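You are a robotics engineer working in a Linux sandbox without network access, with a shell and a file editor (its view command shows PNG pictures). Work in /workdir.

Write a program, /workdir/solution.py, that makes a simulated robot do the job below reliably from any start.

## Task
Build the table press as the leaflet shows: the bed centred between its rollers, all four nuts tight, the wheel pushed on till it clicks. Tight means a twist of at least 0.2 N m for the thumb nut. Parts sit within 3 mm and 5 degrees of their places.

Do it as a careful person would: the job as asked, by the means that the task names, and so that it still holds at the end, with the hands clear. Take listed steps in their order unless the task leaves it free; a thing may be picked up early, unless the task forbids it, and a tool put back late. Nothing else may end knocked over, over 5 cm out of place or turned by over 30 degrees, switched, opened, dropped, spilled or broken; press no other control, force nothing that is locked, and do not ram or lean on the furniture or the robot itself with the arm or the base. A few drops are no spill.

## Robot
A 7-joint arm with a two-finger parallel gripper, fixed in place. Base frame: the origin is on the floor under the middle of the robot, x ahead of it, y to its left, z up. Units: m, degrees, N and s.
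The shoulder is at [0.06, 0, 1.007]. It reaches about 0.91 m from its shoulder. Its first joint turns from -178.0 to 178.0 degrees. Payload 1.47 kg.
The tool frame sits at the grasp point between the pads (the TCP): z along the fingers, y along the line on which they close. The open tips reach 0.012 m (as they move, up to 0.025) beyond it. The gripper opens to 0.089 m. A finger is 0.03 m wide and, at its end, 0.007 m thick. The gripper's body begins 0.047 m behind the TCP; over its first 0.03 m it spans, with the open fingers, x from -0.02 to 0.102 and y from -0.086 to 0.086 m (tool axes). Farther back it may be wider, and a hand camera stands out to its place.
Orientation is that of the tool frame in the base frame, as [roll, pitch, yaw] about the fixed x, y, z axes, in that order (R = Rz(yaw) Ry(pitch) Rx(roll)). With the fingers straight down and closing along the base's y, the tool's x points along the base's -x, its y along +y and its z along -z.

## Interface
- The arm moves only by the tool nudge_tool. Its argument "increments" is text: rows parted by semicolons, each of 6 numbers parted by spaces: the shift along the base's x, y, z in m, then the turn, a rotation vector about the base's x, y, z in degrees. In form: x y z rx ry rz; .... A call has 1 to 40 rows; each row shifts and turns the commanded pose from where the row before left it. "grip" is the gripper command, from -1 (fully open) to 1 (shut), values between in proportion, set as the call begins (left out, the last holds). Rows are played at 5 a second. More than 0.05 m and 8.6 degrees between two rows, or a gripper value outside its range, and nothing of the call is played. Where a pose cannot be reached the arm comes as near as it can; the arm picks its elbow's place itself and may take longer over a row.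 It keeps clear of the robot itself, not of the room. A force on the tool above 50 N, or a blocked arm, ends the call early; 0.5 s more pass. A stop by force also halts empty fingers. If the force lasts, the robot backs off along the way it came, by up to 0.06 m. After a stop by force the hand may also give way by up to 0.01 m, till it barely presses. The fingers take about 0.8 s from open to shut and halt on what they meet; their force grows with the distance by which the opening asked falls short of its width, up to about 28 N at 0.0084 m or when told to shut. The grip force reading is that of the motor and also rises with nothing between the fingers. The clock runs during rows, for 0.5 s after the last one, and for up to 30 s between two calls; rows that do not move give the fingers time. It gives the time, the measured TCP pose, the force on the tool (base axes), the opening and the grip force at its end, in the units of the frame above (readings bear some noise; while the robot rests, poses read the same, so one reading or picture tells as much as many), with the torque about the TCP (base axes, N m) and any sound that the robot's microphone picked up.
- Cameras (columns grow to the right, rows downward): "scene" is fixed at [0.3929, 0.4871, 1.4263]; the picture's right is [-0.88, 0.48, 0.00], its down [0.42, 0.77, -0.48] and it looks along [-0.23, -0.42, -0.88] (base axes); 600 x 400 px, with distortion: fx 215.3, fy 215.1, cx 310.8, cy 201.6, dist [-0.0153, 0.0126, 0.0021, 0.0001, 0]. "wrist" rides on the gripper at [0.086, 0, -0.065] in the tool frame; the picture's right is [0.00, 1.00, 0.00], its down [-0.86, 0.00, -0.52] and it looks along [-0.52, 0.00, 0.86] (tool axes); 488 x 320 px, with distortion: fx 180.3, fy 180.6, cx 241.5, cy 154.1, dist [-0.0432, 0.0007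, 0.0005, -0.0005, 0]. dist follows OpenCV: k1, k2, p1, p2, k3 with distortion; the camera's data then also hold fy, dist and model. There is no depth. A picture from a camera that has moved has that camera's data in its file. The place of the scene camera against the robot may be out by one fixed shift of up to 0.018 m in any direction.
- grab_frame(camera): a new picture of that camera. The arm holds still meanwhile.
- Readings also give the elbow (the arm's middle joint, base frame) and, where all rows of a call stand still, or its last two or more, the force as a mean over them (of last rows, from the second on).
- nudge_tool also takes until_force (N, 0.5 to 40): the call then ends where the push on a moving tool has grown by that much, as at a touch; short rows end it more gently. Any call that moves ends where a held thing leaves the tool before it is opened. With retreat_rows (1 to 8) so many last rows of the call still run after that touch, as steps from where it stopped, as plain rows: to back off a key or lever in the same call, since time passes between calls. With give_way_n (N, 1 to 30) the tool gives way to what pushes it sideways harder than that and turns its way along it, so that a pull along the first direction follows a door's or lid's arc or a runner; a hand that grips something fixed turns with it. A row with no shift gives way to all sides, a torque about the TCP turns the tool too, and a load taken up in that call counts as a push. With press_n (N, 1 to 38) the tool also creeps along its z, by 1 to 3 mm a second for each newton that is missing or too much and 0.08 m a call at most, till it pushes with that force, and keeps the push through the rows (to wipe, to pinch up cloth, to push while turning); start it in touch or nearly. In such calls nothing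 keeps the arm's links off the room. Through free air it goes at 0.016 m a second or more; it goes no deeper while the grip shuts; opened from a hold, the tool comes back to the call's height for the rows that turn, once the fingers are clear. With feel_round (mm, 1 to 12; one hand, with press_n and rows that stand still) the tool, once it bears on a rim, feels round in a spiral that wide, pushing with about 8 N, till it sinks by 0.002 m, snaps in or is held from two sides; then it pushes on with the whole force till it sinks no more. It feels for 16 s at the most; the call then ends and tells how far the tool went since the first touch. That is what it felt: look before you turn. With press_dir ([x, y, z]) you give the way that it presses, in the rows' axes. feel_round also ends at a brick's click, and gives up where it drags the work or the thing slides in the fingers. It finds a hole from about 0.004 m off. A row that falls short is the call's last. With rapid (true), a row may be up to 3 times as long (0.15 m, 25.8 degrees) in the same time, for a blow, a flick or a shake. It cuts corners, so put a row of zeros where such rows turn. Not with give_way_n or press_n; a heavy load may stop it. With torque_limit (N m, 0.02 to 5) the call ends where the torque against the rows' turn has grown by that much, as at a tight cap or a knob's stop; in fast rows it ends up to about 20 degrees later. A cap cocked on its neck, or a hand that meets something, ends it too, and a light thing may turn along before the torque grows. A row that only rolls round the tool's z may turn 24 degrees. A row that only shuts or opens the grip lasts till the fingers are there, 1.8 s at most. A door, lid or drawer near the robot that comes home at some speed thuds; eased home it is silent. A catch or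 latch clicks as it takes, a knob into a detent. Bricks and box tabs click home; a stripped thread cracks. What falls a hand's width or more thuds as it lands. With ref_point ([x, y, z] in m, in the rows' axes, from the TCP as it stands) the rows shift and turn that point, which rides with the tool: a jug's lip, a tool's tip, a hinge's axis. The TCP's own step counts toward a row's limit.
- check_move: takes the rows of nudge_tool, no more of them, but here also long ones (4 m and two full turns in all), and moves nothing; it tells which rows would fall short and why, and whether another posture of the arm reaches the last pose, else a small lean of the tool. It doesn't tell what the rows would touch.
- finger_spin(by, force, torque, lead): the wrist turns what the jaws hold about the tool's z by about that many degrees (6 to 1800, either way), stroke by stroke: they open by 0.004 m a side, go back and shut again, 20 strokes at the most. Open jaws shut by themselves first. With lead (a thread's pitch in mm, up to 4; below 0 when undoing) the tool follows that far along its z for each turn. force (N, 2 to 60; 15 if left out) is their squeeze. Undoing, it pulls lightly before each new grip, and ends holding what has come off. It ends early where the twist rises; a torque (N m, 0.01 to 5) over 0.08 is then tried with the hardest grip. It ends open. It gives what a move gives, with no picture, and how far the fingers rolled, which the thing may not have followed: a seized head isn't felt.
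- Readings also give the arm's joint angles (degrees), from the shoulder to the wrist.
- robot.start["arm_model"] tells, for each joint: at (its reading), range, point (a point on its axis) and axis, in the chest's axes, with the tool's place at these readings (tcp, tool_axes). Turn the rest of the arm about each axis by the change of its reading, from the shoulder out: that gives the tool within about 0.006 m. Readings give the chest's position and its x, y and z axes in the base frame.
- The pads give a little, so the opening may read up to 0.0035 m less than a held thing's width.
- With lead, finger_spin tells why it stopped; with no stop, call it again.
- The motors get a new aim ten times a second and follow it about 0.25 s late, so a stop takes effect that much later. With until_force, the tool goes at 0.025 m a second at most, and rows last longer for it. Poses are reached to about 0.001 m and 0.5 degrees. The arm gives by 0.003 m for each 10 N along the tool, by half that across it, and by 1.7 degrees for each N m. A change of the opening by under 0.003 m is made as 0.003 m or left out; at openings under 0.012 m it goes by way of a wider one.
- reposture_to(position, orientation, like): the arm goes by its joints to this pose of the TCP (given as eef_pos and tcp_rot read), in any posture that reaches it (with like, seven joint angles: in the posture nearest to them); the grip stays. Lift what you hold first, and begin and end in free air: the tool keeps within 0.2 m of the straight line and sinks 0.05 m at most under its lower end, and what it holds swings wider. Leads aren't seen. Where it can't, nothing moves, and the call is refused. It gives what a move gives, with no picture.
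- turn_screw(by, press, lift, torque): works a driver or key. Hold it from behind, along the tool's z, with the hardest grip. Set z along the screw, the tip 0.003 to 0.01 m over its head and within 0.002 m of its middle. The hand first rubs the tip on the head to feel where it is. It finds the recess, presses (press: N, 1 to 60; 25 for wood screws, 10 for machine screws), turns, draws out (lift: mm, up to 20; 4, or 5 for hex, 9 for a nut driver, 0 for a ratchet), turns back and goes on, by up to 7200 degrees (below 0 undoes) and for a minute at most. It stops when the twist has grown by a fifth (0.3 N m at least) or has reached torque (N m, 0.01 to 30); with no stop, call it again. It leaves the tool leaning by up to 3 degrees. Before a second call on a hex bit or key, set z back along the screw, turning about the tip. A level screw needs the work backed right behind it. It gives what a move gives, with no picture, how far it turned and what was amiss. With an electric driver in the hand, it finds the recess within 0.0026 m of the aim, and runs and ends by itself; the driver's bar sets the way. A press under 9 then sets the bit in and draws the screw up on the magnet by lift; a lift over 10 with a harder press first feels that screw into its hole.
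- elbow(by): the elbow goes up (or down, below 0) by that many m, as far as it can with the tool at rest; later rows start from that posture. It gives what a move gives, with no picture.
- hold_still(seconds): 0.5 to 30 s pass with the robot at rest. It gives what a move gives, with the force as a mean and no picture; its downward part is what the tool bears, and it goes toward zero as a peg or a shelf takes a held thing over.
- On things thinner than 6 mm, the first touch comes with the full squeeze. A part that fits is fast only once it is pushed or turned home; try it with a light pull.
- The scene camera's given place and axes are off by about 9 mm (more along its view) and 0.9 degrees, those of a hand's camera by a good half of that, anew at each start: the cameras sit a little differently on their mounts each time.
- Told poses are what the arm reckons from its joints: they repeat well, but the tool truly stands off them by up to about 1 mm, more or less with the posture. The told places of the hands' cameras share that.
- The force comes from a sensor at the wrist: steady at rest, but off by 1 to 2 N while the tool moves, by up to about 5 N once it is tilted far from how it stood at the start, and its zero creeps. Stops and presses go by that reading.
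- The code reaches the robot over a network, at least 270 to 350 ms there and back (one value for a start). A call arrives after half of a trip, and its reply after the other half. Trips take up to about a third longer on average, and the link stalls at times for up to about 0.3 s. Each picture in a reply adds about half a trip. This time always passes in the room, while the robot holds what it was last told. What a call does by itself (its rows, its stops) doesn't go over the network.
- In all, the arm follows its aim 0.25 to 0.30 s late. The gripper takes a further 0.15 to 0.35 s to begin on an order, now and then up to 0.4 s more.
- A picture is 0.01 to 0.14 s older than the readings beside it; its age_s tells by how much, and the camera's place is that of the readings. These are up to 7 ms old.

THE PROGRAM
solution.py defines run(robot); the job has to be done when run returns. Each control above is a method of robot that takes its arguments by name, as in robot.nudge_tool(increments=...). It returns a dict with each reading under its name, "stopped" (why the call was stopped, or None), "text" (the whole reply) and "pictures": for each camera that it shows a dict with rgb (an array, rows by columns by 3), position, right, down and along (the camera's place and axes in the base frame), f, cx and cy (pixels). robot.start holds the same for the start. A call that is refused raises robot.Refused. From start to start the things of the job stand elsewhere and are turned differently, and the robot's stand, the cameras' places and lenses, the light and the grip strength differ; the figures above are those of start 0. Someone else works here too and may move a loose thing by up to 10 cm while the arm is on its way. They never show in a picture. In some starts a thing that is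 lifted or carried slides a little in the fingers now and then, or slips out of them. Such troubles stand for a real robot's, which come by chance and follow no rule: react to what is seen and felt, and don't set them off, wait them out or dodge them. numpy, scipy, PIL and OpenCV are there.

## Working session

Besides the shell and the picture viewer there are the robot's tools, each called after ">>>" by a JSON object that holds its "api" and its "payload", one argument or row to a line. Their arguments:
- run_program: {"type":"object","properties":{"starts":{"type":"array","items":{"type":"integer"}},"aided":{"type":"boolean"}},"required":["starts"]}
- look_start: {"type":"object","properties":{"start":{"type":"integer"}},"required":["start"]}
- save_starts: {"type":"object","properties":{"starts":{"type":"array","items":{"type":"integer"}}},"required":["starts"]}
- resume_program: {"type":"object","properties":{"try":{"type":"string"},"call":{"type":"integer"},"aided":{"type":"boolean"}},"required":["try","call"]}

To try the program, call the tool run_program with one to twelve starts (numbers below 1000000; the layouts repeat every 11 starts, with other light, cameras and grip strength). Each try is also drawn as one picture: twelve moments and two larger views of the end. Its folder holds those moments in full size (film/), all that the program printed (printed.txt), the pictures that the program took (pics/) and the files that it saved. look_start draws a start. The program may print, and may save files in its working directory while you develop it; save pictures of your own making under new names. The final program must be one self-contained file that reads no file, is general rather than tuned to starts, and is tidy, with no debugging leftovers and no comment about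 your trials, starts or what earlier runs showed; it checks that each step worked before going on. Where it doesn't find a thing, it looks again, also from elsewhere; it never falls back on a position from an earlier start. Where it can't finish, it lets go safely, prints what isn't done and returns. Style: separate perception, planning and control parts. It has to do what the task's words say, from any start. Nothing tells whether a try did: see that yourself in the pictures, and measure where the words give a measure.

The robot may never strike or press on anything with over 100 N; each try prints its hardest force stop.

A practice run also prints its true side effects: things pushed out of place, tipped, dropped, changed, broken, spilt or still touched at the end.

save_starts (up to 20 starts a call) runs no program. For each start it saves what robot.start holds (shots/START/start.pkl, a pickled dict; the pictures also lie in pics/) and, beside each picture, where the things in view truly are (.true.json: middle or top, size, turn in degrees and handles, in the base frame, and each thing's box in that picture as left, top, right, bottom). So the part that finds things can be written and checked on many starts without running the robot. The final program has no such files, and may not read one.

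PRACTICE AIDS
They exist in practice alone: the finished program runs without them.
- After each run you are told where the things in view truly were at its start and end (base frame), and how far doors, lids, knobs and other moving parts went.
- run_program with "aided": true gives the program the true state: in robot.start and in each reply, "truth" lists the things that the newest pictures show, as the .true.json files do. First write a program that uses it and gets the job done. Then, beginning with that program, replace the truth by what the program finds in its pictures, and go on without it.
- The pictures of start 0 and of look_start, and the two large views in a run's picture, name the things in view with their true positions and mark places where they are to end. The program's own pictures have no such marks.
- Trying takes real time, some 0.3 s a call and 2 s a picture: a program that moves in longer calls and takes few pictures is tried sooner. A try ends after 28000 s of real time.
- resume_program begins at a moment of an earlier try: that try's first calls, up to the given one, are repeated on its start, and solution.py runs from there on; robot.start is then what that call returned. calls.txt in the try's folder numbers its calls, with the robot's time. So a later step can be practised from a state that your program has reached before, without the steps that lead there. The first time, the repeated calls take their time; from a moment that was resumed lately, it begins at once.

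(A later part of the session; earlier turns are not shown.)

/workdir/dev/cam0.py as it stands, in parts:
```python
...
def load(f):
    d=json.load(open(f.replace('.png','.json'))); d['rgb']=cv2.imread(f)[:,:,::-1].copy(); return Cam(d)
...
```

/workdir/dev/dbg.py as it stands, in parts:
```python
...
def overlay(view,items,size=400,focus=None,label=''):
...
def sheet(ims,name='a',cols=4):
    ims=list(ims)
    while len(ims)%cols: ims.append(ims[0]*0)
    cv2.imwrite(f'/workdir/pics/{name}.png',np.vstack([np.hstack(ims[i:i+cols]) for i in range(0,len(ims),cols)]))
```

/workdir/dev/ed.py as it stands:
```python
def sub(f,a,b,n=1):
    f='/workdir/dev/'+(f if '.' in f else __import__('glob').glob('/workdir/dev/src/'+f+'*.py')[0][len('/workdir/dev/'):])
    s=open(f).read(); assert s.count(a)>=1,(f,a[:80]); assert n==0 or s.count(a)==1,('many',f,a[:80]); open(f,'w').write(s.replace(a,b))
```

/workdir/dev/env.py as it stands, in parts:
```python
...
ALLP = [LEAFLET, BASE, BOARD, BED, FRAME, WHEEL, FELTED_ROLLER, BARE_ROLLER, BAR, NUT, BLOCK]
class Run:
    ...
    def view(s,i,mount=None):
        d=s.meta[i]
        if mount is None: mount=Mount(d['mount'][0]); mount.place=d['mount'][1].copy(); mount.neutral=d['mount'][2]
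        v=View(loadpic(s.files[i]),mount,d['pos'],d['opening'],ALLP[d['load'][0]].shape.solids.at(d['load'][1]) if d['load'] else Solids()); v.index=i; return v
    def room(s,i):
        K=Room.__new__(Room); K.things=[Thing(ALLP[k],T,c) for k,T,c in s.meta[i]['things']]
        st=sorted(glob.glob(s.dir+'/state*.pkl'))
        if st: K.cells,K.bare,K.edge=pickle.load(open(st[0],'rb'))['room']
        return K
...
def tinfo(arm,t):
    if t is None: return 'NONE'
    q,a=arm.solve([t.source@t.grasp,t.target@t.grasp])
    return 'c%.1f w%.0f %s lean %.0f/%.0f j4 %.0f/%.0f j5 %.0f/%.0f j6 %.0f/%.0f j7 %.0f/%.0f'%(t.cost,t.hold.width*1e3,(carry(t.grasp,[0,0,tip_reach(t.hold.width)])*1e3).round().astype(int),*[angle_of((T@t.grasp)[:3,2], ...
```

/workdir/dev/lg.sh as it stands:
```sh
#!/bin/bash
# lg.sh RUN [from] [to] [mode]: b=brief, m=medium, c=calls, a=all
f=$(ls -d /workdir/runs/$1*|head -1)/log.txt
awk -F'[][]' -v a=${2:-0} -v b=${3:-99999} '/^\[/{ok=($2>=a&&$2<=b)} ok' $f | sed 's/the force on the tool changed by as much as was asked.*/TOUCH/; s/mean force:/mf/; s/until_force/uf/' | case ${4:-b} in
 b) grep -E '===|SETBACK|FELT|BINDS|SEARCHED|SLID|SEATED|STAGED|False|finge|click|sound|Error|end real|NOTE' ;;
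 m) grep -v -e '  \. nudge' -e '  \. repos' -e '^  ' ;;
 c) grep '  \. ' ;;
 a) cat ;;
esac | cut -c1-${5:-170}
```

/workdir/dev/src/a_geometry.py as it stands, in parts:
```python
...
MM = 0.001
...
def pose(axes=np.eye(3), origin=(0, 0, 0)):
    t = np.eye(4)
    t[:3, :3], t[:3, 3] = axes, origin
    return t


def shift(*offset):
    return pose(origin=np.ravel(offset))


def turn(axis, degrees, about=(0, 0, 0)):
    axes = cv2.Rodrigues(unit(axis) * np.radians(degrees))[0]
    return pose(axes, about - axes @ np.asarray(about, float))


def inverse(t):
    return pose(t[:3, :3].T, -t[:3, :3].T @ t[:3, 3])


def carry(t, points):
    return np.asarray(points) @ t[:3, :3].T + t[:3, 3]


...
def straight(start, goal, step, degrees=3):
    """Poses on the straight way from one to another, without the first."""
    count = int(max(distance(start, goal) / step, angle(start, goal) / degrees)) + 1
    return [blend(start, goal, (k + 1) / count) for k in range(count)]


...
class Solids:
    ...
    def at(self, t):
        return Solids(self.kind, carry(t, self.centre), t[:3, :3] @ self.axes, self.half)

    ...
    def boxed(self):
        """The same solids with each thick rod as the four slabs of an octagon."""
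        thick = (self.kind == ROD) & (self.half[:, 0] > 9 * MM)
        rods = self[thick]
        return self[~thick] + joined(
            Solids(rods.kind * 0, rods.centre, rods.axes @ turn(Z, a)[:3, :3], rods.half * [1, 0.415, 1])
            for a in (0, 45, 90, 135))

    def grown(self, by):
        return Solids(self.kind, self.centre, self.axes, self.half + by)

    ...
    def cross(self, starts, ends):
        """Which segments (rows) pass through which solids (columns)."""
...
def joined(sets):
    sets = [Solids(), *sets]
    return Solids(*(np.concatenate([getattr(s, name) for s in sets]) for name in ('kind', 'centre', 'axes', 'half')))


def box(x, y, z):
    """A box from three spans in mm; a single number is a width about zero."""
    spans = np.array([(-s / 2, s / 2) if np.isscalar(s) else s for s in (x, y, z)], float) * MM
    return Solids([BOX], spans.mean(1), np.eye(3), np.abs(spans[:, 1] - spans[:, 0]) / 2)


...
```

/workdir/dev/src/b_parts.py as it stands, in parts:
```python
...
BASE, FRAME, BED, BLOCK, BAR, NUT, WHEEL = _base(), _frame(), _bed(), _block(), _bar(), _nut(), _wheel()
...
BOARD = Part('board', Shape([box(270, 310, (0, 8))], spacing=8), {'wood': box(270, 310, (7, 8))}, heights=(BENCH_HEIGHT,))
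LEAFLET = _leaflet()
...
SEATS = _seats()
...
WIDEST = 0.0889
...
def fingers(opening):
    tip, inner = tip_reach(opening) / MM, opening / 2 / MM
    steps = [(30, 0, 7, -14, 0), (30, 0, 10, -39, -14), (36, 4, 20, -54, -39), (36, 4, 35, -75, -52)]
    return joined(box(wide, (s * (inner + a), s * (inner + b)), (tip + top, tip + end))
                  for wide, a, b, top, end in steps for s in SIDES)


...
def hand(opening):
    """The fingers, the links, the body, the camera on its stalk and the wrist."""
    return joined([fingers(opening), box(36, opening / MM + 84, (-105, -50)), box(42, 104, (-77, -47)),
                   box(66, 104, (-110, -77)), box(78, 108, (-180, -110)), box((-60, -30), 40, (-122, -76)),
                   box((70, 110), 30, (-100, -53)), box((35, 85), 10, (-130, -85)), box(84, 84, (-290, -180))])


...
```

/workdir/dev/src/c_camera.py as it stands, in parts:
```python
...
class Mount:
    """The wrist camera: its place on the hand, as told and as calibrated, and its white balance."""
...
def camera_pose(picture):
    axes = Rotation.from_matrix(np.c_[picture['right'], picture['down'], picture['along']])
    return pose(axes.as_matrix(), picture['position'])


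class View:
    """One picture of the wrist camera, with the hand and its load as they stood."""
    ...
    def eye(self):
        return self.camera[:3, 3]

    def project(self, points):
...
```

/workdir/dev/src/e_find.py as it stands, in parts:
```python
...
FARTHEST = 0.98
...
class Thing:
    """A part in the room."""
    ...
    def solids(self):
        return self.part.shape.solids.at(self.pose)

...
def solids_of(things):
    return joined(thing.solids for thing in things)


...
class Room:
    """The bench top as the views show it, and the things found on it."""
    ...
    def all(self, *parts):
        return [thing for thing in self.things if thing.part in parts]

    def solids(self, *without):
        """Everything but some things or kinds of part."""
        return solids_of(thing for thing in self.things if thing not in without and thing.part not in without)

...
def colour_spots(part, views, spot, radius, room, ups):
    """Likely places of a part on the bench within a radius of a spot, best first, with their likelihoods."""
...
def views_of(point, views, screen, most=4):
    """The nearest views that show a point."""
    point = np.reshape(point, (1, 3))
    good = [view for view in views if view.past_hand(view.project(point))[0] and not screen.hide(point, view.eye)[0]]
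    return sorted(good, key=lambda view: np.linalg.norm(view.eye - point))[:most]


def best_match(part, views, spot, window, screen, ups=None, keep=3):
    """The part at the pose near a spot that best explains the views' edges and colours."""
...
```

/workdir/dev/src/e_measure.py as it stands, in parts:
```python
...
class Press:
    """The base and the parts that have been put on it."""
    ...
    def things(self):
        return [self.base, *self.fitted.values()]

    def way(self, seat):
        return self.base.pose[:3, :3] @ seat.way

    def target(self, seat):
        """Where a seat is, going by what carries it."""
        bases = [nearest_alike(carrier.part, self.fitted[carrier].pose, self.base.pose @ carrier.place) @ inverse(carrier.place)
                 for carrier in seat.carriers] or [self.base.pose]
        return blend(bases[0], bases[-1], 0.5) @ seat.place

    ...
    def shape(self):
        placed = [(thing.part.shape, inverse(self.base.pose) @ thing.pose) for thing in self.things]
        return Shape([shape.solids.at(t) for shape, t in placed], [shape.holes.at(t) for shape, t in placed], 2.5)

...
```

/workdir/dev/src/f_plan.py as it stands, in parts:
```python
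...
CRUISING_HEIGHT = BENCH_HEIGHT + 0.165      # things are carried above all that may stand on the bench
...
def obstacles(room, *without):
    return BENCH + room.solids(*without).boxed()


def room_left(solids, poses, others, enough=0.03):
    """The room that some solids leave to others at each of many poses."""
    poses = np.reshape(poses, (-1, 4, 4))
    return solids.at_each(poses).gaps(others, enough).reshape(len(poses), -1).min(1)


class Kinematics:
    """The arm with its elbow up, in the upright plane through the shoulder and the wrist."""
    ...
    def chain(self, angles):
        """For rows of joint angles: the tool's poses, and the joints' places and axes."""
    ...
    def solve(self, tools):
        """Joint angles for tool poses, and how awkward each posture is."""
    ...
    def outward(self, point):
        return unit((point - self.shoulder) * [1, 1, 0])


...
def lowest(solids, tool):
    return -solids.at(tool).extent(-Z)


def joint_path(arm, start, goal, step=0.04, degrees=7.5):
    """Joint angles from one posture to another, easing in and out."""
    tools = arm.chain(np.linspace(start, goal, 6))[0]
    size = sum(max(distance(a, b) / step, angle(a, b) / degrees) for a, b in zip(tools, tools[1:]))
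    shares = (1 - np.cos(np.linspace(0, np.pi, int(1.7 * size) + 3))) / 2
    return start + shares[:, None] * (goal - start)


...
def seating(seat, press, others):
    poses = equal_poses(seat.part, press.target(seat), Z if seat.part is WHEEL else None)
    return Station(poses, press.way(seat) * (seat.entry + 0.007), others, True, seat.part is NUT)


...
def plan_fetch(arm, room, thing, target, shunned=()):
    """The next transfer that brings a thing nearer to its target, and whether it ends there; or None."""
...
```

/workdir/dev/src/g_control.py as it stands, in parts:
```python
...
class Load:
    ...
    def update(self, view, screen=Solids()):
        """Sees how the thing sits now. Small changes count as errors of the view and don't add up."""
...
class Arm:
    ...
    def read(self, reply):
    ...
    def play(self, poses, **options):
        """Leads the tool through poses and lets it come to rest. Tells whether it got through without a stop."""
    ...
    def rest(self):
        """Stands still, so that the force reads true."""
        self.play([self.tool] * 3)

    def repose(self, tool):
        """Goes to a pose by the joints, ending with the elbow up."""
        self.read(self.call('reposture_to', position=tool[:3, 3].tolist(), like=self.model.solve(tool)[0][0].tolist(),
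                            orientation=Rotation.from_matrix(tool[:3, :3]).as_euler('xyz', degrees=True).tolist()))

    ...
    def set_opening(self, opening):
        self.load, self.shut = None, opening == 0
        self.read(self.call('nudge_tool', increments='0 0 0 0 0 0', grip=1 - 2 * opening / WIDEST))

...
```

View /workdir/runs/019_start8/film.png

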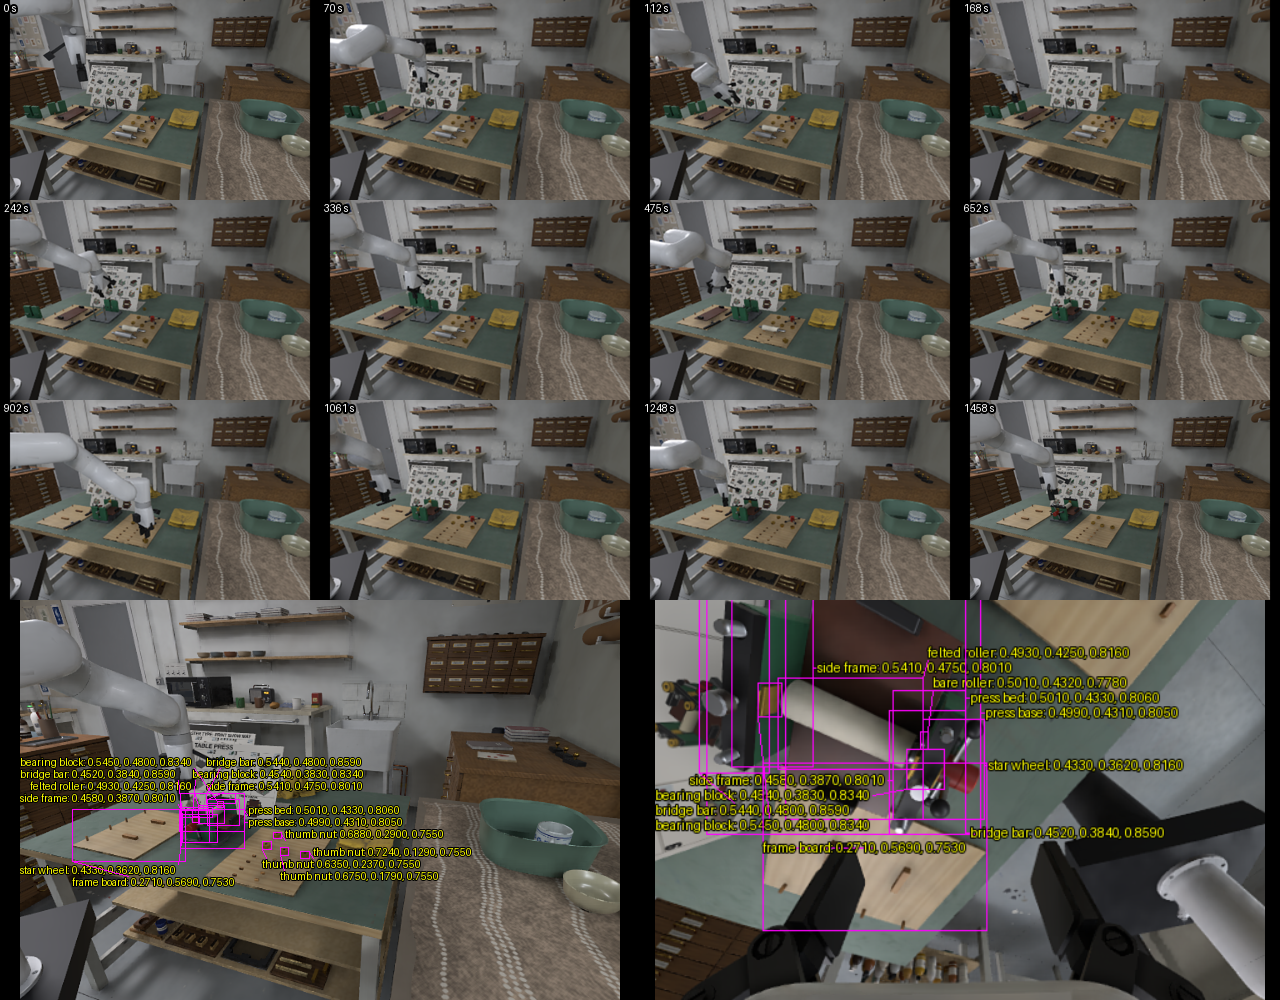

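```bash
cd /workdir/dev; cat > x2.py <<'E'
p=robot.start['pictures']['scene']; C=camera_pose(p); right,down,along=C[:3,:3].T
out=[]
for k,roll in enumerate((0,90)):
    R=pose(np.c_[-along,np.cross(down,-along),down])@turn(Z,roll)
    T=shift(C[:3,3]+0.24*along+0.05*down)@R
    if k==0: arm.repose(T)
    else: arm.play(straight(arm.tool,T,0.02,7))
    for w in ((0.0889,0.06,0.036,0.024,0.0) if k==0 else (0.024,)):
        arm.set_opening(w); arm.rest()
        out.append((robot.grab_frame(camera='scene')['pictures']['scene'],arm.tool,arm.opening))
pickle.dump(out,open('hand.pkl','wb'))
E
echo '{"exec":"/workdir/dev/x2.py"}' > cfg.json
cat > t16.py <<'E'
exec(open('/workdir/dev/env.py').read())
R=Run('019_start6'); V=[R.view(i) for i in range(9)]; m=V[0].mount; m.place=R.meta[20]['mount'][1]; m.neutral=R.meta[20]['mount'][2]
for v in V: v.mount=m
K=R.room(10); print([(t.part.name,(t.middle*1e3).round(),round(t.score,2)) for t in K.all(NUT,BLOCK)]); K.things=[t for t in K.things if t.part not in (NUT,BLOCK)]
screen=K.solids(BOARD); ims=[]
for place,l in itertools.islice(colour_spots(NUT,V,np.zeros(2),FARTHEST,K,[Z]),10):
    near=views_of(np.r_[place,0.758],V,solids_of(K.all(LEAFLET)))
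    ts=[best_match(p,near,place,0.01,screen,p.ups[:p.usual_ups]) for p in (NUT,BLOCK)] if len(near)>1 else []
    print(place*1e3,'%.2f'%l,len(near),['%.2f'%t.score for t in ts])
    if ts and (np.linalg.norm(place-[0.484,0.287])<0.02 or place[1]>0.5):
        t=max(ts,key=lambda t:t.score); ims+=[overlay(v,[(t.part.shape,t.pose)],300,focus=v.project(t.middle+0.04*np.r_[np.eye(3),-np.eye(3)])) for v in (near*2)[:4]]
sheet(ims)
E
python3 t16.py
```

```text
[('thumb nut', array([630.,  89., 756.]), np.float64(0.8)), ('thumb nut', array([592., 249., 756.]), np.float64(0.78)), ('thumb nut', array([580., 138., 756.]), np.float64(0.76)), ('thumb nut', array([531., 203., 756.]), np.float64(0.76)), ('bearing block', array([655., 334., 751.]), np.float64(0.51)), ('bearing block', array([780., 581., 751.]), 0)]
[591.9558 247.9558] 0.69 4 ['0.77', '0.40']
[483.9558 283.9558] 0.68 4 ['0.35', '0.46']
[579.9558 135.9558] 0.68 4 ['0.73', '0.36']
[651.9558 335.9558] 0.68 4 ['0.40', '0.50']
[531.9558 199.9558] 0.68 4 ['0.73', '0.35']
[631.9558  83.9558] 0.63 4 ['0.75', '0.36']
[771.9558 571.9558] 0.44 2 ['0.47', '0.42']
[739.9558 571.9558] 0.41 1 []
[731.9558  91.9558] 0.39 4 ['0.29', '0.29']
[851.9558 211.9558] 0.33 3 ['0.19', '0.24']
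```

>>> {"api": "run_program", "payload": {
  "starts": [0]
}}

```text
start 0: the program ran to its end; ended at 30 s after 20 calls; force stops 0; side effects: none; picture: runs/020_start0/film.png
truly, at the start (base frame, m): press base middle [0.414, 0.412, 0.805], turned -10.0 degrees; side frame middle [-0.025, 0.656, 0.785], turned 106.0 degrees; side frame middle [0.191, 0.697, 0.793], turned 138.0 degrees; bare roller middle [0.467, 0.104, 0.764], turned 46.0 degrees; felted roller middle [0.523, 0.147, 0.764], turned 46.0 degrees; press bed middle [0.211, 0.566, 0.772], turned -45.0 degrees; bearing block middle [0.39, 0.186, 0.759], turned 180.0 degrees; bridge bar middle [0.042, 0.528, 0.761], turned 25.0 degrees; bearing block middle [0.684, 0.336, 0.751], turned 110.0 degrees; bridge bar middle [0.335, 0.549, 0.761], turned -45.0 degrees; thumb nut middle [0.603, 0.278, 0.755], turned -44.0 degrees; thumb nut middle [0.551, 0.225, 0.755], turned -44.0 degrees; thumb nut middle [0.592, 0.167, 0.755], turned -44.0 degrees; thumb nut middle [0.642, 0.118, 0.755], turned -44.0 degrees; star wheel middle [0.676, 0.203, 0.765], turned -44.0 degrees; roller board middle [0.562, 0.172, 0.747], turned -44.0 degrees
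truly, at the end (base frame, m): press base middle [0.414, 0.412, 0.805], turned -10.0 degrees; side frame middle [-0.025, 0.656, 0.785], turned 106.0 degrees; side frame middle [0.191, 0.697, 0.793], turned 138.0 degrees; bare roller middle [0.467, 0.104, 0.764], turned 46.0 degrees; felted roller middle [0.523, 0.147, 0.764], turned 46.0 degrees; press bed middle [0.211, 0.566, 0.772], turned -45.0 degrees; bearing block middle [0.39, 0.186, 0.759], turned 180.0 degrees; bridge bar middle [0.042, 0.528, 0.761], turned 25.0 degrees; bearing block middle [0.684, 0.336, 0.751], turned 110.0 degrees; bridge bar middle [0.335, 0.549, 0.761], turned -45.0 degrees; thumb nut middle [0.603, 0.278, 0.755], turned -44.0 degrees; thumb nut middle [0.551, 0.225, 0.755], turned -44.0 degrees; thumb nut middle [0.592, 0.167, 0.755], turned -44.0 degrees; thumb nut middle [0.642, 0.118, 0.755], turned -44.0 degrees; star wheel middle [0.676, 0.203, 0.765], turned -44.0 degrees
```

View /workdir/pics/a.png

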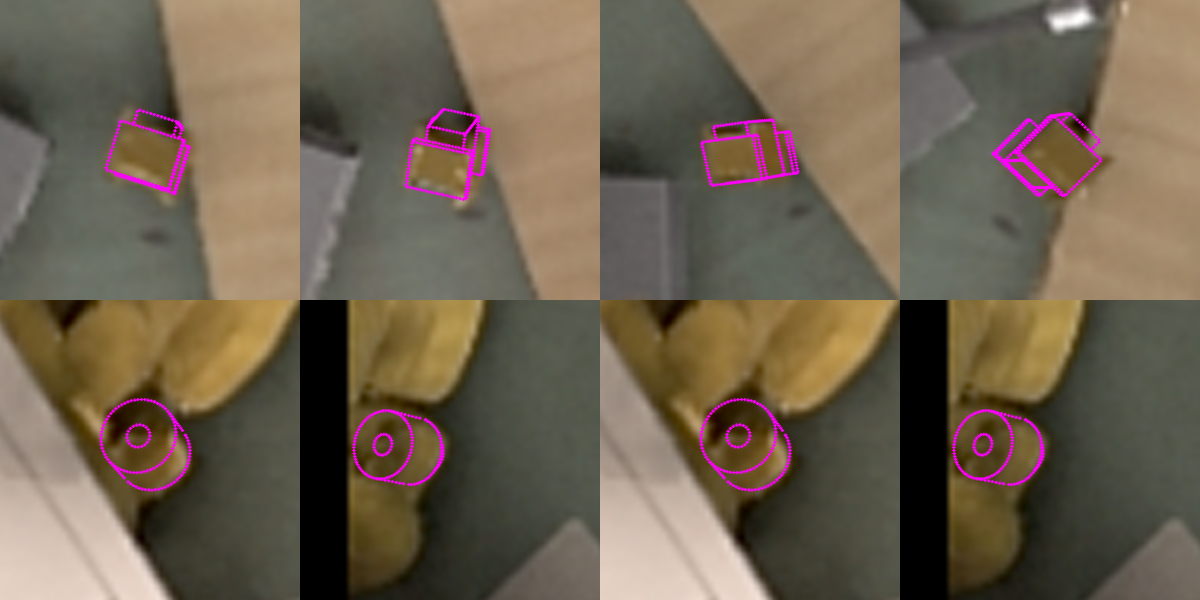

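```bash
cd /workdir/dev; cat > t17.py <<'E'
exec(open('/workdir/dev/env.py').read())
D=pickle.load(open('/workdir/runs/020_start0/hand.pkl','rb')); ims=[]
for k,(p,T,w) in enumerate(D):
    C=camera_pose(p); m=Mount(np.eye(4)); v=View(p,m,C[:3,3],w)
    # rectify on the tool's yz plane (xz for the last): 3 px/mm
    a=np.arange(-95,95,1/3); b=np.arange(-130,35,1/3); A,B=np.meshgrid(a,b)
    P=np.stack([0*A+10,A,B] if k<5 else [A+20,0*A,B],-1)*MM
    u=v.project(carry(T,P)).astype(np.float32); im=cv2.remap((255*(v.rgb/255)**0.55).astype(np.uint8)[:,:,::-1].copy(),u[...,0],u[...,1],cv2.INTER_CUBIC)
    H=hand(w)
    for c,h in zip(H.centre*1e3,H.half*1e3):
        i=1 if k<5 else 0; o=0 if k<5 else 20
        cv2.rectangle(im,(int((c[i]-h[i]-o+95)*3),int((c[2]-h[2]+130)*3)),(int((c[i]+h[i]-o+95)*3),int((c[2]+h[2]+130)*3)),(255,0,255),1)
    cv2.putText(im,'%.0f'%(w*1e3),(5,20),0,0.7,(0,255,255),2); ims.append(im)
sheet(ims,cols=3)
E
python3 t17.py
```

```text
(no output)
```

View /workdir/pics/a.png

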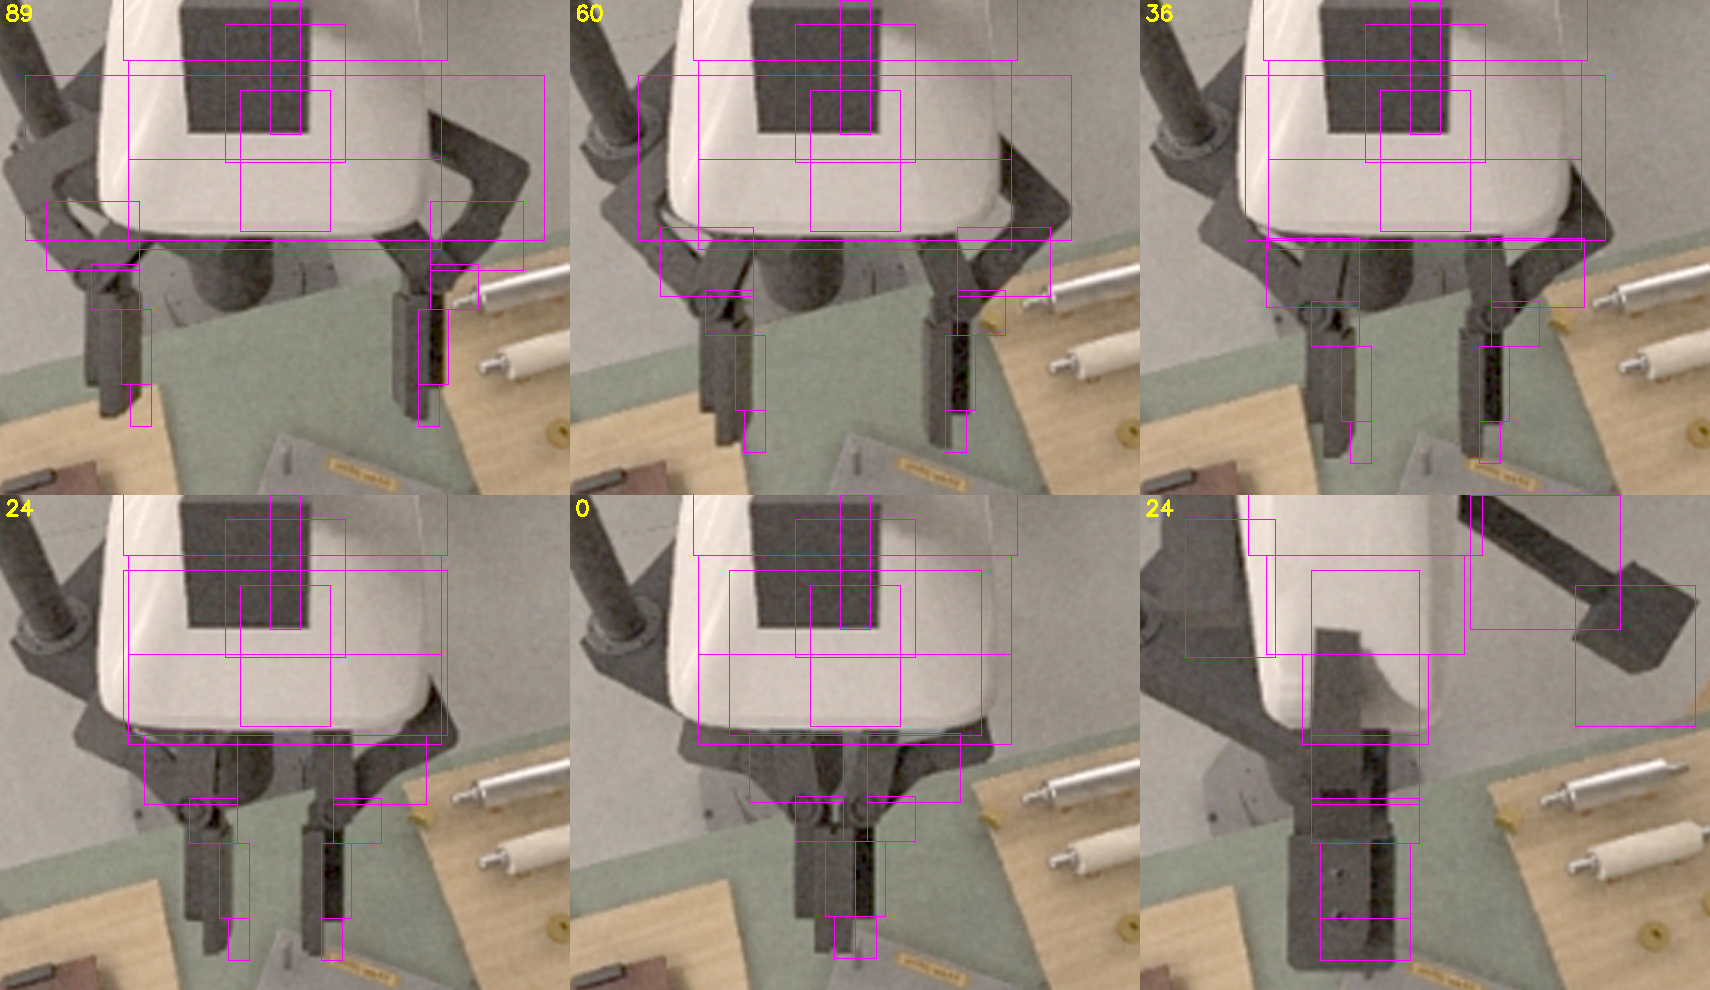

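```bash
cd /workdir/dev; cat > e5.py <<'E'
from ed import sub
sub('b_', """    steps = [(30, 0, 7, -14, 0), (30, 0, 10, -39, -14), (36, 4, 20, -54, -39), (36, 4, 35, -75, -52)]
""", """    knee = 53 - 9 * (opening / WIDEST) ** 2
    steps = [(30, 0, 7, -14, 0), (30, 0, 10, -39, -14), (36, 4, 20, -75, -39),
             (20, 20, 32, -75, -48), (20, 30, knee - 9, -110, -55), (20, 30, knee, -100, -62)]
""")
sub('b_', "joined([fingers(opening), box(36, opening / MM + 84, (-105, -50)), box(42, 104, (-77, -47)),\n                   box(66, 104, (-110, -77)), box(78, 108, (-180, -110)), box((-60, -30), 40, (-122, -76)),\n                   box((70, 110), 30, (-100, -53)), box((35, 85), 10, (-130, -85)), box(84, 84, (-290, -180))])",
 "joined([fingers(opening), box(42, 104, (-77, -47)), box(66, 104, (-110, -77)), box(78, 108, (-180, -110)),\n                   box((-60, -30), 40, (-122, -76)), box((70, 112), 30, (-108, -58)), box((35, 85), 10, (-135, -85)),\n                   box(84, 84, (-290, -180))])")
sub('b_', "    return (fingers(opening) + box(40, opening / MM + 84, (-100, -47))).grown(1.2 * MM)", "    return (fingers(opening) + box(40, 104, (-100, -47))).grown(1.2 * MM)")
sub('a_', "        local = (self.centre @ np.hstack([*other.axes, np.zeros((3, 0))])).reshape(len(self), -1, 3)", "        local = (self.centre @ np.hstack([*other.axes, np.zeros((3, 0))])).reshape(len(self), len(other), 3)")
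sub('f_', "reshape(len(poses), -1).min(1)\n\n\nclass Kin", "reshape(len(poses), len(solids)).min(1)\n\n\nclass Kin")
sub('e_find', "                found.append(thing)\n        found.sort", "                thing.score = (thing.score + likelihood) / 2\n                found.append(thing)\n        found.sort")
sub('g_', "        poses = [self.tool, *poses, poses[-1]]\n", "        poses = [self.tool, *(step for a, b in zip([self.tool, *poses], poses) for step in straight(a, b, 0.048, 8.4)), poses[-1]]\n")
E
python3 e5.py; cat >> env.py <<'E'
def state(run,k):
    R=Run(run); s=pickle.load(open(R.dir+'/state%d.pkl'%k,'rb')); arm=Kinematics.__new__(Kinematics); vars(arm).update(s['model'])
    K=Room.__new__(Room); K.cells,K.bare,K.edge=s['room']; K.things=[Thing(ALLP[k],T,c) for k,T,c in s['things']]
    P=Press(K.all(BASE)[0]); P.fitted={SEATS[k]:K.things[i] for k,i in s['fitted'].items()}; m=Mount(np.eye(4)); vars(m).update(s['mount']); return R,arm,K,P,m
E
cat > t18.py <<'E'
exec(open('/workdir/dev/env.py').read())
R,arm,K,P,m=state('019_start1',13); w=K.all(WHEEL)[0]; seat=SEATS[-1]; O=obstacles(K,w)
tr,fin=plan_fetch(arm,K,w,seating(seat,P,O)); print(tinfo(arm,tr),fin)
body=hand(0.028)+WHEEL.shape.solids.at(inverse(tr.grasp)).boxed(); goal=shift(P.way(seat)*0.027)@tr.target@tr.grasp
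print(room_left(body,goal,O),arm.solve(goal))
for d in [(0, 0), (0, 0.04), (0.04, 0.09), (0.08, 0.16), (0.14, 0.24)]:
    T=shift((max(CRUISING_HEIGHT-lowest(body,goal),0)+d[0])*Z-d[1]*arm.outward(goal[:3,3]))@goal; q,a=arm.solve([goal,T]); rows=joint_path(arm,q[0],q[1],0.02,5)
    print(q[1].round(),a[1],(room_left(body,arm.chain(rows)[0],O)*1e3).round())
E
python3 t18.py; for s in 4 7 8; do a=$(grep "=== seat 3" ../runs/019_start$s/log.txt | tr -d '[' | cut -d']' -f1); b=$(grep "=== seat 4" ../runs/019_start$s/log.txt | tr -d '[' | cut -d']' -f1); ./lg.sh 019_start$s $a $b m 140 | grep -v -e "refine side" -e recog -e still| tail -n +4; done
```

```text
c6.0 w28 [10  0 16] lean 46/60 j4 96/168 j5 -69/89 j6 45/59 j7 121/76 True
[0.0098] (array([[ -3.0144, -10.7939,   0.    , 171.9563,  83.7946,  60.6784,  76.1946]]), array([3.0019]))
[ -9. -50.   0. 172.  64.  76. 116.] 2.279150995600907 [10.  9.  7.  4.  0. -3.  1. 13. 15. 21. 24. 30. 30. 30. 30.]
[-22. -59.   0. 175.  57.  89. 115.] 2.1008680782449054 [10.  9.  7.  5.  2.  0. 10. 23. 30. 30. 30. 30. 30. 30. 30. 30.]
[-46. -68.   0. 171.  49. 114. 112.] 1.916749340612827 [10.  9.  8.  5.  2. -2.  3. 15. 18. 27. 30. 30. 30. 30. 30. 30. 30. 30. 30. 30. 30. 30. 30.]
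[-73. -64.   0. 160.  32. 137.  91.] 2.0253827563003215 [10.  9.  8.  7.  5.  5.  1.  7. 18. 20. 23. 30. 30. 30. 30. 30. 30. 30. 30. 30. 30. 30. 30. 30. 30. 30. 30. 30. 30. 30. 30.]
[-91. -52.   0. 144.  10. 147.  67.] 2.6014528400104915 [10. 10.  9.  8.  6.  5.  6.  7. 10. 17. 21. 23. 26. 30. 30. 30. 30. 30. 30. 30. 30. 30. 30. 30. 30. 30. 30. 30. 30. 30. 30. 30. 30. 30. 30. 30. 30. 30. 30. 30. 30.]
[151] SEATED bare roller [-1.6  0.2  0.2] ang 0.3
[151] === seat 3 bed real 616s cpu 76s
[158] plan bed final cost 0.5 w12 tip [-0. 88.  8.] lean 0/0 1.6s
[167] held v48 sup 0.76 n 133  d [-0.02  0.06 -0.19] [-0.08 -0.63  0.22]
[171] held v49 sup 0.72 n 131  d [-0.09 -0.   -0.27] [-0.12 -0.25  0.45]
[171] follow v49 True [-0.39 -0.19 -0.04  0.09 -0.1  -0.02] z 740.1
[173] held v50 sup 0.71 n 134  d [-0.05 -0.02 -0.21] [-0.2  -0.27  0.51]
[173] follow v50 True [ 0.41  0.02  0.17  0.02 -0.18  0.11] z 740.3
[178] slid in True bed end off goal (base axes) [ 0.55 -0.55 -0.82] ang 0.5
[185] follow v51,52 True [-0.62 -0.62 -0.34 -0.29  0.63  0.23] z 739.9
[185] refine bed v51,52 sup 0.77 off [ 0.49 -0.62  0.61] -> [-0.52 -2.21 -0.  ] ang 0.9
[185] refine bed v51,52 sup 0.77 off [ 0.49 -0.62 -0.14] -> [-0.53 -2.21 -0.06] ang 0.9
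[185] SEATED bed [-0.5 -2.2 -0. ] ang 0.9
[185] === seat 4 felted roller real 707s cpu 79s
[171] SEATED bare roller [ 0.6 -0.8  0.7] ang 0.2
[171] === seat 3 bed real 743s cpu 96s
[179] plan bed final cost 0.5 w12 tip [-0. 88.  8.] lean 0/0 1.7s
[188] held v48 sup 0.66 n 162  d [0.22 0.21 0.21] [-0.23 -0.2   0.23]
[192] held v49 sup 0.65 n 162  d [0.27 0.21 0.39] [-0.48  0.12  0.4 ]
[192] follow v49 True [ 0.71  0.09 -0.07 -0.01 -0.33 -0.05] z 740.0
[194] held v50 sup 0.64 n 162  d [0.34 0.26 0.44] [-0.49  0.09  0.48]
[194] follow v50 True [-0.39 -0.56  0.21 -0.    0.11  0.19] z 740.2
[199] slid in True bed end off goal (base axes) [ 1.2   0.77 -0.46] ang 0.3
[206] follow v51,52 True [-0.02 -0.06 -0.28 -0.25 -0.16 -0.13] z 739.9
[206] refine bed v51,52 sup 0.70 off [1.9  0.   0.54] -> [ 2.33 -0.62  0.24] ang 0.7
[206] refine bed v51,52 sup 0.70 off [ 1.9   0.   -0.31] -> [ 2.34 -0.63  0.17] ang 0.7
[206] SEATED bed [ 2.3 -0.6  0.2] ang 0.7
[206] === seat 4 felted roller real 830s cpu 100s
[173] SEATED bare roller [-1.   0.8 -0.1] ang 0.3
[173] === seat 3 bed real 681s cpu 78s
[181] plan bed final cost 0.5 w12 tip [-0. 88.  8.] lean 0/0 1.6s
[190] held v48 sup 0.81 n 165  d [-0.31 -0.01 -0.45] [-0.05  0.27  0.07]
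[195] held v49 sup 0.76 n 167  d [-0.5  -0.07 -0.37] [0.09 0.07 0.07]
[195] follow v49 True [-0.83 -0.51  0.55  0.01  0.2   0.1 ] z 740.1
[197] held v50 sup 0.72 n 166  d [-0.51 -0.11 -0.35] [ 0.04 -0.01  0.08]
[197] follow v50 True [ 0.1   0.3  -0.11  0.11 -0.01 -0.05] z 740.0
[202] slid in True bed end off goal (base axes) [-0.56  0.56 -0.73] ang 0.3
[209] follow v51,52 True [-0.07  0.19 -0.38 -0.07  0.29 -0.03] z 739.6
[209] refine bed v51,52 sup 0.77 off [-0.86  0.92  0.24] -> [-1.19  0.73 -0.04] ang 0.4
[209] refine bed v51,52 sup 0.77 off [-0.86  0.92 -0.32] -> [-1.2   0.73 -0.12] ang 0.4
[209] SEATED bed [-1.2  0.7 -0. ] ang 0.4
[209] === seat 4 felted roller real 768s cpu 81s
```

```bash
cd /workdir/dev; ./lg.sh 019_start7 191 201 c 150; ./lg.sh 019_start4 172 180 c 150; ./lg.sh 019_start4 135 146 a 150 | grep -v refine;  ./lg.sh 019_start1 225 232 c 150; ./lg.sh 019_start5 74 99 a 150 | grep -v "refine side"
```

```text
[191]   . nudge 3 {} t546 [368.5 241.2 928.6] F [-0.4  0.2 -2.5] M [-0.22 -0.1   0.  ] w12.0 j3 -19 j7 26 
[193]   . nudge 10 {'uf': 4} t550 [369.6 239.3 911.3] F [-0.2  0.2 -2.4] M [-0.22 -0.06  0.  ] w12.0 j3 -19 j7 25 
[195]   . nudge 3 {'uf': 4} t552 [369.7 239.7 908.1] F [-0.3  0.1 -2.6] M [-0.21 -0.08  0.01] w12.0 j3 -19 j7 25 
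[196]   . nudge 4 {} t553 [369.8 239.8 908.3] F [-0.3 -0.1 -2.5] M [-0.18 -0.08  0.  ] w12.0 j3 -19 j7 25 mf [-0.21, 0.15, -2.44]
[197]   . nudge 34 {'uf': 3} t561 [369.7 239.7 874.4] F [-0.1  0.2 -2.6] M [-0.23 -0.05  0.01] w12.0 j3 -19 j7 23 
[198]   . nudge 22 {'uf': 3} t566 [369.1 239.7 834.6] F [-0.3  0.1 -2.2] M [-0.22 -0.08  0.  ] w12.0 j3 -19 j7 21 
[199]   . nudge 9 {'uf': 3} t569 [370.2 240.5 828.2] F [-0.4  0.2 -0.5] M [ 0.02 -0.08  0.02] w12.0 j3 -19 j7 21 
[200]   . nudge 1 {'grip': 0.528} t571 [370.  240.6 827.5] F [-0.3  0.1 -0.3] M [-0.05 -0.03  0.  ] w21.6 j3 -19 j7 21 mf [-0.46, 0.06, -0.27]
[201]   . nudge 11 {'uf': 12} t574 [370.5 240.1 877.2] F [-0.1  0.3 -0.8] M [-0.07 -0.01 -0.01] w21.6 j3 -18 j7 24 
[172]   . nudge 10 {'uf': 4} t472 [545.2 303.9 911.5] F [ 0.3 -0.4 -1.5] M [-0.03 -0.12  0.  ] w12.0 j3 9 j7 -23 
[174]   . nudge 4 {'uf': 4} t474 [545.3 303.9 906.6] F [ 0.4 -0.3 -1.4] M [-0.04 -0.11  0.  ] w12.0 j3 9 j7 -23 
[175]   . nudge 4 {} t476 [545.4 303.9 906.7] F [ 0.3 -0.3 -1.4] M [-0.03 -0.12  0.  ] w12.0 j3 9 j7 -23 mf [0.25, -0.28, -1.35]
[176]   . nudge 33 {'uf': 3} t483 [544.9 303.8 875. ] F [ 0.2 -0.3 -1.5] M [-0.03 -0.13 -0.01] w12.0 j3 9 j7 -23 
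[177]   . nudge 22 {'uf': 3} t489 [545.2 303.3 832.3] F [ 0.2 -0.5 -1.5] M [ 0.   -0.13  0.  ] w12.0 j3 8 j7 -22 
[178]   . nudge 8 {'uf': 3} t491 [544.1 303.2 827.3] F [0.  0.  0.7] M [ 0.18 -0.09  0.01] w12.0 j3 9 j7 -23 
[179]   . nudge 1 {'grip': 0.528} t493 [544.6 304.2 826.3] F [ 0.5 -0.4  1.1] M [ 0.04  0.03 -0.01] w21.5 j3 8 j7 -22 mf [0.18, -0.42, 1.26]
[180]   . nudge 11 {'uf': 12} t496 [544.4 303.9 876.9] F [0.4 0.  0.2] M [ 0.01  0.05 -0.01] w21.5 j3 9 j7 -23 
[135]   . nudge 26 {} t377 [471.8 353.7 938.5] F [ 0.5 -0.4 -2.3] M [ 0.09  0.04 -0.03] w31.5 j3 8 j7 -12 
[136]   . nudge 4 {'uf': 12} t379 [472.6 352.2 899.7] F [ 0.  -0.4 -2.1] M [ 0.1  -0.04  0.  ] w31.5 j3 8 j7 -12 
[137] held v40 sup 0.56 n 146  d [-0.42  0.14 -1.01] [0.   0.04 0.13]
[137] follow v40 True [-0.19  0.19 -0.27 -0.22  0.13 -0.02] z 740.1
[138]   . nudge 10 {'uf': 4} t383 [472.2 352.  882.2] F [ 0.5 -0.4 -2.1] M [ 0.09  0.03 -0.02] w31.5 j3 8 j7 -12 
[139] held v41 sup 0.59 n 146  d [-0.54  0.15 -1.07] [ 0.01 -0.1   0.15]
[139] follow v41 True [ 0.04 -0.17  0.22  0.03  0.05 -0.06] z 740.3
[140]   . nudge 3 {'uf': 4} t385 [472.3 352.7 879.1] F [ 0.1 -0.7 -2.3] M [ 0.14 -0.01 -0.02] w31.5 j3 8 j7 -12 
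[141]   . nudge 4 {} t386 [472.3 352.8 879.2] F [ 0.2 -0.6 -2.3] M [ 0.11 -0.01 -0.02] w31.5 j3 8 j7 -12 mf [0.1, -0.61, -2.24]
[142]   . nudge 17 {'uf': 3} t391 [472.6 352.5 862.8] F [ 0.  -0.2 -2.5] M [ 0.04 -0.04 -0.03] w31.5 j3 8 j7 -12 
[143]   . nudge 32 {'uf': 3} t398 [472.2 352.3 800.6] F [ 0.3 -0.3 -2. ] M [ 0.09  0.01 -0.01] w31.5 j3 7 j7 -11 
[144]   . nudge 8 {'uf': 3} t400 [473.4 352.6 796.8] F [-0.1 -0.5 -1.8] M [ 0.06  0.02 -0.02] w31.5 j3 7 j7 -10 stopped in row 8: TOUCH
[144] slid in True bare roller end off goal (base axes) [-0.8   0.43  0.23] ang 0.2
[145]   . nudge 1 {'grip': 0.089} t402 [473.5 352.8 797. ] F [ 0.1 -0.4  0.3] M [ 0.08  0.   -0.01] w40.5 j3 7 j7 -10 mf [0.15, -0.41, -0.37]
[146]   . nudge 11 {'uf': 12} t405 [480.3 364.3 844.7] F [ 0.1 -0.3  0.3] M [ 0.06 -0.01 -0.01] w40.5 j3 8 j7 -11 
[225]   . nudge 17 {'uf': 3} t614 [380.5 270.  858.5] F [-0.8  0.7 -2.1] M [-0.05 -0.05 -0.01] w31.7 j3 2 j7 -7 
[226]   . nudge 13 {'uf': 3} t617 [380.5 270.1 844. ] F [-0.8  0.7 -2.6] M [-0.06 -0.07 -0.02] w31.7 j3 2 j7 -7 stopped in row 10: TOUCH
[227]   . nudge 4 {} t619 [380.4 270.6 844.2] F [-1.6  2.4 -3.1] M [-0.02 -0.01 -0.16] w31.7 j3 2 j7 -7 mf [-1.73, 1.97, -2.99]
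[228]   . nudge 2 {} t620 [380.5 270.4 844.3] F [-1.1  1.1 -3. ] M [-0.02 -0.09 -0.06] w31.7 j3 2 j7 -7 
[229]   . nudge 6 {'uf': 7} t622 [380.6 270.7 834.8] F [-0.5  0.4 -2.4] M [-0.04 -0.06  0.01] w31.7 j3 2 j7 -6 
[230]   . nudge 8 {'uf': 7} t624 [380.6 270.2 830.5] F [-2.4  1.5  3. ] M [ 0.19 -0.17 -0.03] w31.7 j3 2 j7 -7 
[231]   . nudge 1 {'grip': 0.084} t627 [380.6 270.  830.5] F [0.1 0.1 0.3] M [-0.02 -0.01  0.01] w41.3 j3 2 j7 -7 mf [-0.22, 0.21, -0.38]
[232]   . nudge 11 {'uf': 12} t630 [380.8 269.3 878.2] F [-0.1  0.5 -0.3] M [-0.08 -0.03  0.01] w41.3 j3 2 j7 -7 
[74]   . nudge 3 {} t214 [508.4 426.7 969.4] F [-0.1  0.1 -3.3] M [-0.04  0.02  0.01] w16.0 j3 2 j7 60 
[75]   . nudge 7 {'uf': 3} t216 [507.8 427.3 966.4] F [-0.1  0.  -3.3] M [-0.06 -0.07 -0.03] w16.0 j3 2 j7 61 stopped in row 7: TOUCH
[76]   . nudge 3 {} t218 [507.9 427.4 970.7] F [-0.4 -0.3 -2.8] M [-0.07 -0.06 -0.05] w16.0 j3 2 j7 61 
[77]   . nudge 8 {'uf': 3} t220 [508.  427.  964.9] F [-0.1 -0.1 -3.2] M [-0.05 -0.03 -0.03] w16.0 j3 2 j7 60 
[77] FELT True after 4 taps; shift in tool [ 3.17 -0.62  1.53]
[78]   . nudge 4 {'uf': 3} t222 [508.2 427.2 962.2] F [-0.1 -0.3 -2.9] M [-0.09 -0.07 -0.04] w16.0 j3 2 j7 60 
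[79]   . nudge 40 {'uf': 3} t224 [508.6 427.  955.4] F [-0.3  0.1 -2.1] M [-0.03 -0.03 -0.06] w16.0 j3 3 j7 59 stopped in row 6: TOUCH
[79] BINDS
[80]   . nudge 4 {} t226 [508.5 427.2 955.6] F [-0.8  0.3 -3.1] M [-0.07 -0.05 -0.06] w16.0 j3 3 j7 59 mf [-0.71, 0.11, -3.01]
[81]   . nudge 2 {} t228 [508.6 427.2 955.6] F [-0.7  0.2 -3.1] M [-0.07 -0.04 -0.05] w16.0 j3 3 j7 59 
[82]   . nudge 40 {'uf': 7} t229 [508.8 427.  955.3] F [-0.4 -0.4 -2. ] M [-0.08 -0.05 -0.06] w16.0 j3 3 j7 59 stopped in row 3: TOUCH
[82] BINDS
[83]   . nudge 4 {} t231 [508.4 426.8 955.3] F [ 0.9 -0.2 -0.8] M [-0.04 -0.1  -0.06] w16.0 j3 3 j7 59 mf [0.39, -0.17, -1.63]
[84]   . nudge 2 {} t232 [508.4 427.2 955.5] F [0.2 0.3 0.2] M [ 0.04 -0.04 -0.06] w16.0 j3 3 j7 59 
[85]   . nudge 40 {'uf': 11} t234 [509.2 427.1 955.4] F [-0.2  0.   1. ] M [-0.07 -0.07 -0.02] w16.0 j3 3 j7 59 stopped in row 5: TOUCH
[85] BINDS
[86]   . nudge 4 {} t236 [508.8 426.8 955.4] F [1.2 0.  0.3] M [-0.01 -0.15 -0.11] w16.0 j3 3 j7 59 mf [0.63, 0.23, 0.49]
[87]   . nudge 2 {} t237 [508.6 427.1 954.8] F [ 0.5  0.5 -2.7] M [ 0.   -0.19 -0.04] w16.0 j3 3 j7 59 
[88]   . nudge 40 {'uf': 15} t246 [510.3 427.8 876.5] F [ 3.8  1.6 -1.2] M [-0.05 -0.19 -0.21] w16.0 j3 3 j7 53 
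[89]   . nudge 9 {'uf': 15} t249 [510.4 427.9 860.5] F [ 4.4  1.8 -1. ] M [-0.1  -0.15  0.01] w16.0 j3 3 j7 51 
[90]   . nudge 9 {'uf': 15} t252 [510.4 427.4 855.3] F [4.9 2.4 2.2] M [ 0.07 -0.03 -0.24] w16.0 j3 4 j7 51 
[90] slid in True side frame end off goal (base axes) [-2.58  1.62  0.45] ang 1.0
[91]   . nudge 1 {'grip': 0.438} t258 [510.4 427.5 855.3] F [-0.9 -0.2  0.2] M [-0.03 -0.06 -0.12] w25.0 j3 4 j7 51 mf [-0.35, -0.42, -0.51]
[92]   . nudge 12 {'uf': 12} t261 [533.2 391.9 876.3] F [-0.6 -0.1 -0.1] M [-0.01 -0.01 -0.07] w25.0 j3 3 j7 52 
[93]   . nudge 7 {} t264 [502.3 367.  973.8] F [-0.4 -0.3  0. ] M [ 0.   -0.01 -0.07] w25.0 j3 3 j7 56 
[94]   . nudge 18 {} t268 [472.9 410.1 935.1] F [-0.7  0.   0. ] M [-0.01 -0.08 -0.02] w25.0 j3 -5 j7 90 
[95]   . nudge 4 {'uf': 12} t270 [473.  409.9 903.4] F [-0.2  0.  -0.3] M [ 0.   -0.01 -0.02] w25.0 j3 -5 j7 89 
[96]   . nudge 1 {'grip': -1.0} t272 [473.  409.9 903.6] F [ 0.1  0.  -0.4] M [ 0.01  0.03 -0.01] w88.9 j3 -5 j7 89 mf [-0.07, -0.03, -0.4]
[98]   . nudge 23 {} t279 [508.5 439.8 935.8] F [-0.4  0.  -0.2] M [-0.01 -0.04 -0.01] w88.9 j3 10 j7 3 
[99] follow v24,25 True [-1.27  0.29 -0.52  0.27  0.34  0.25] z 739.8
[99] SETBACK the side frame sits 3.1 mm and 0.5 degrees off its seat
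```

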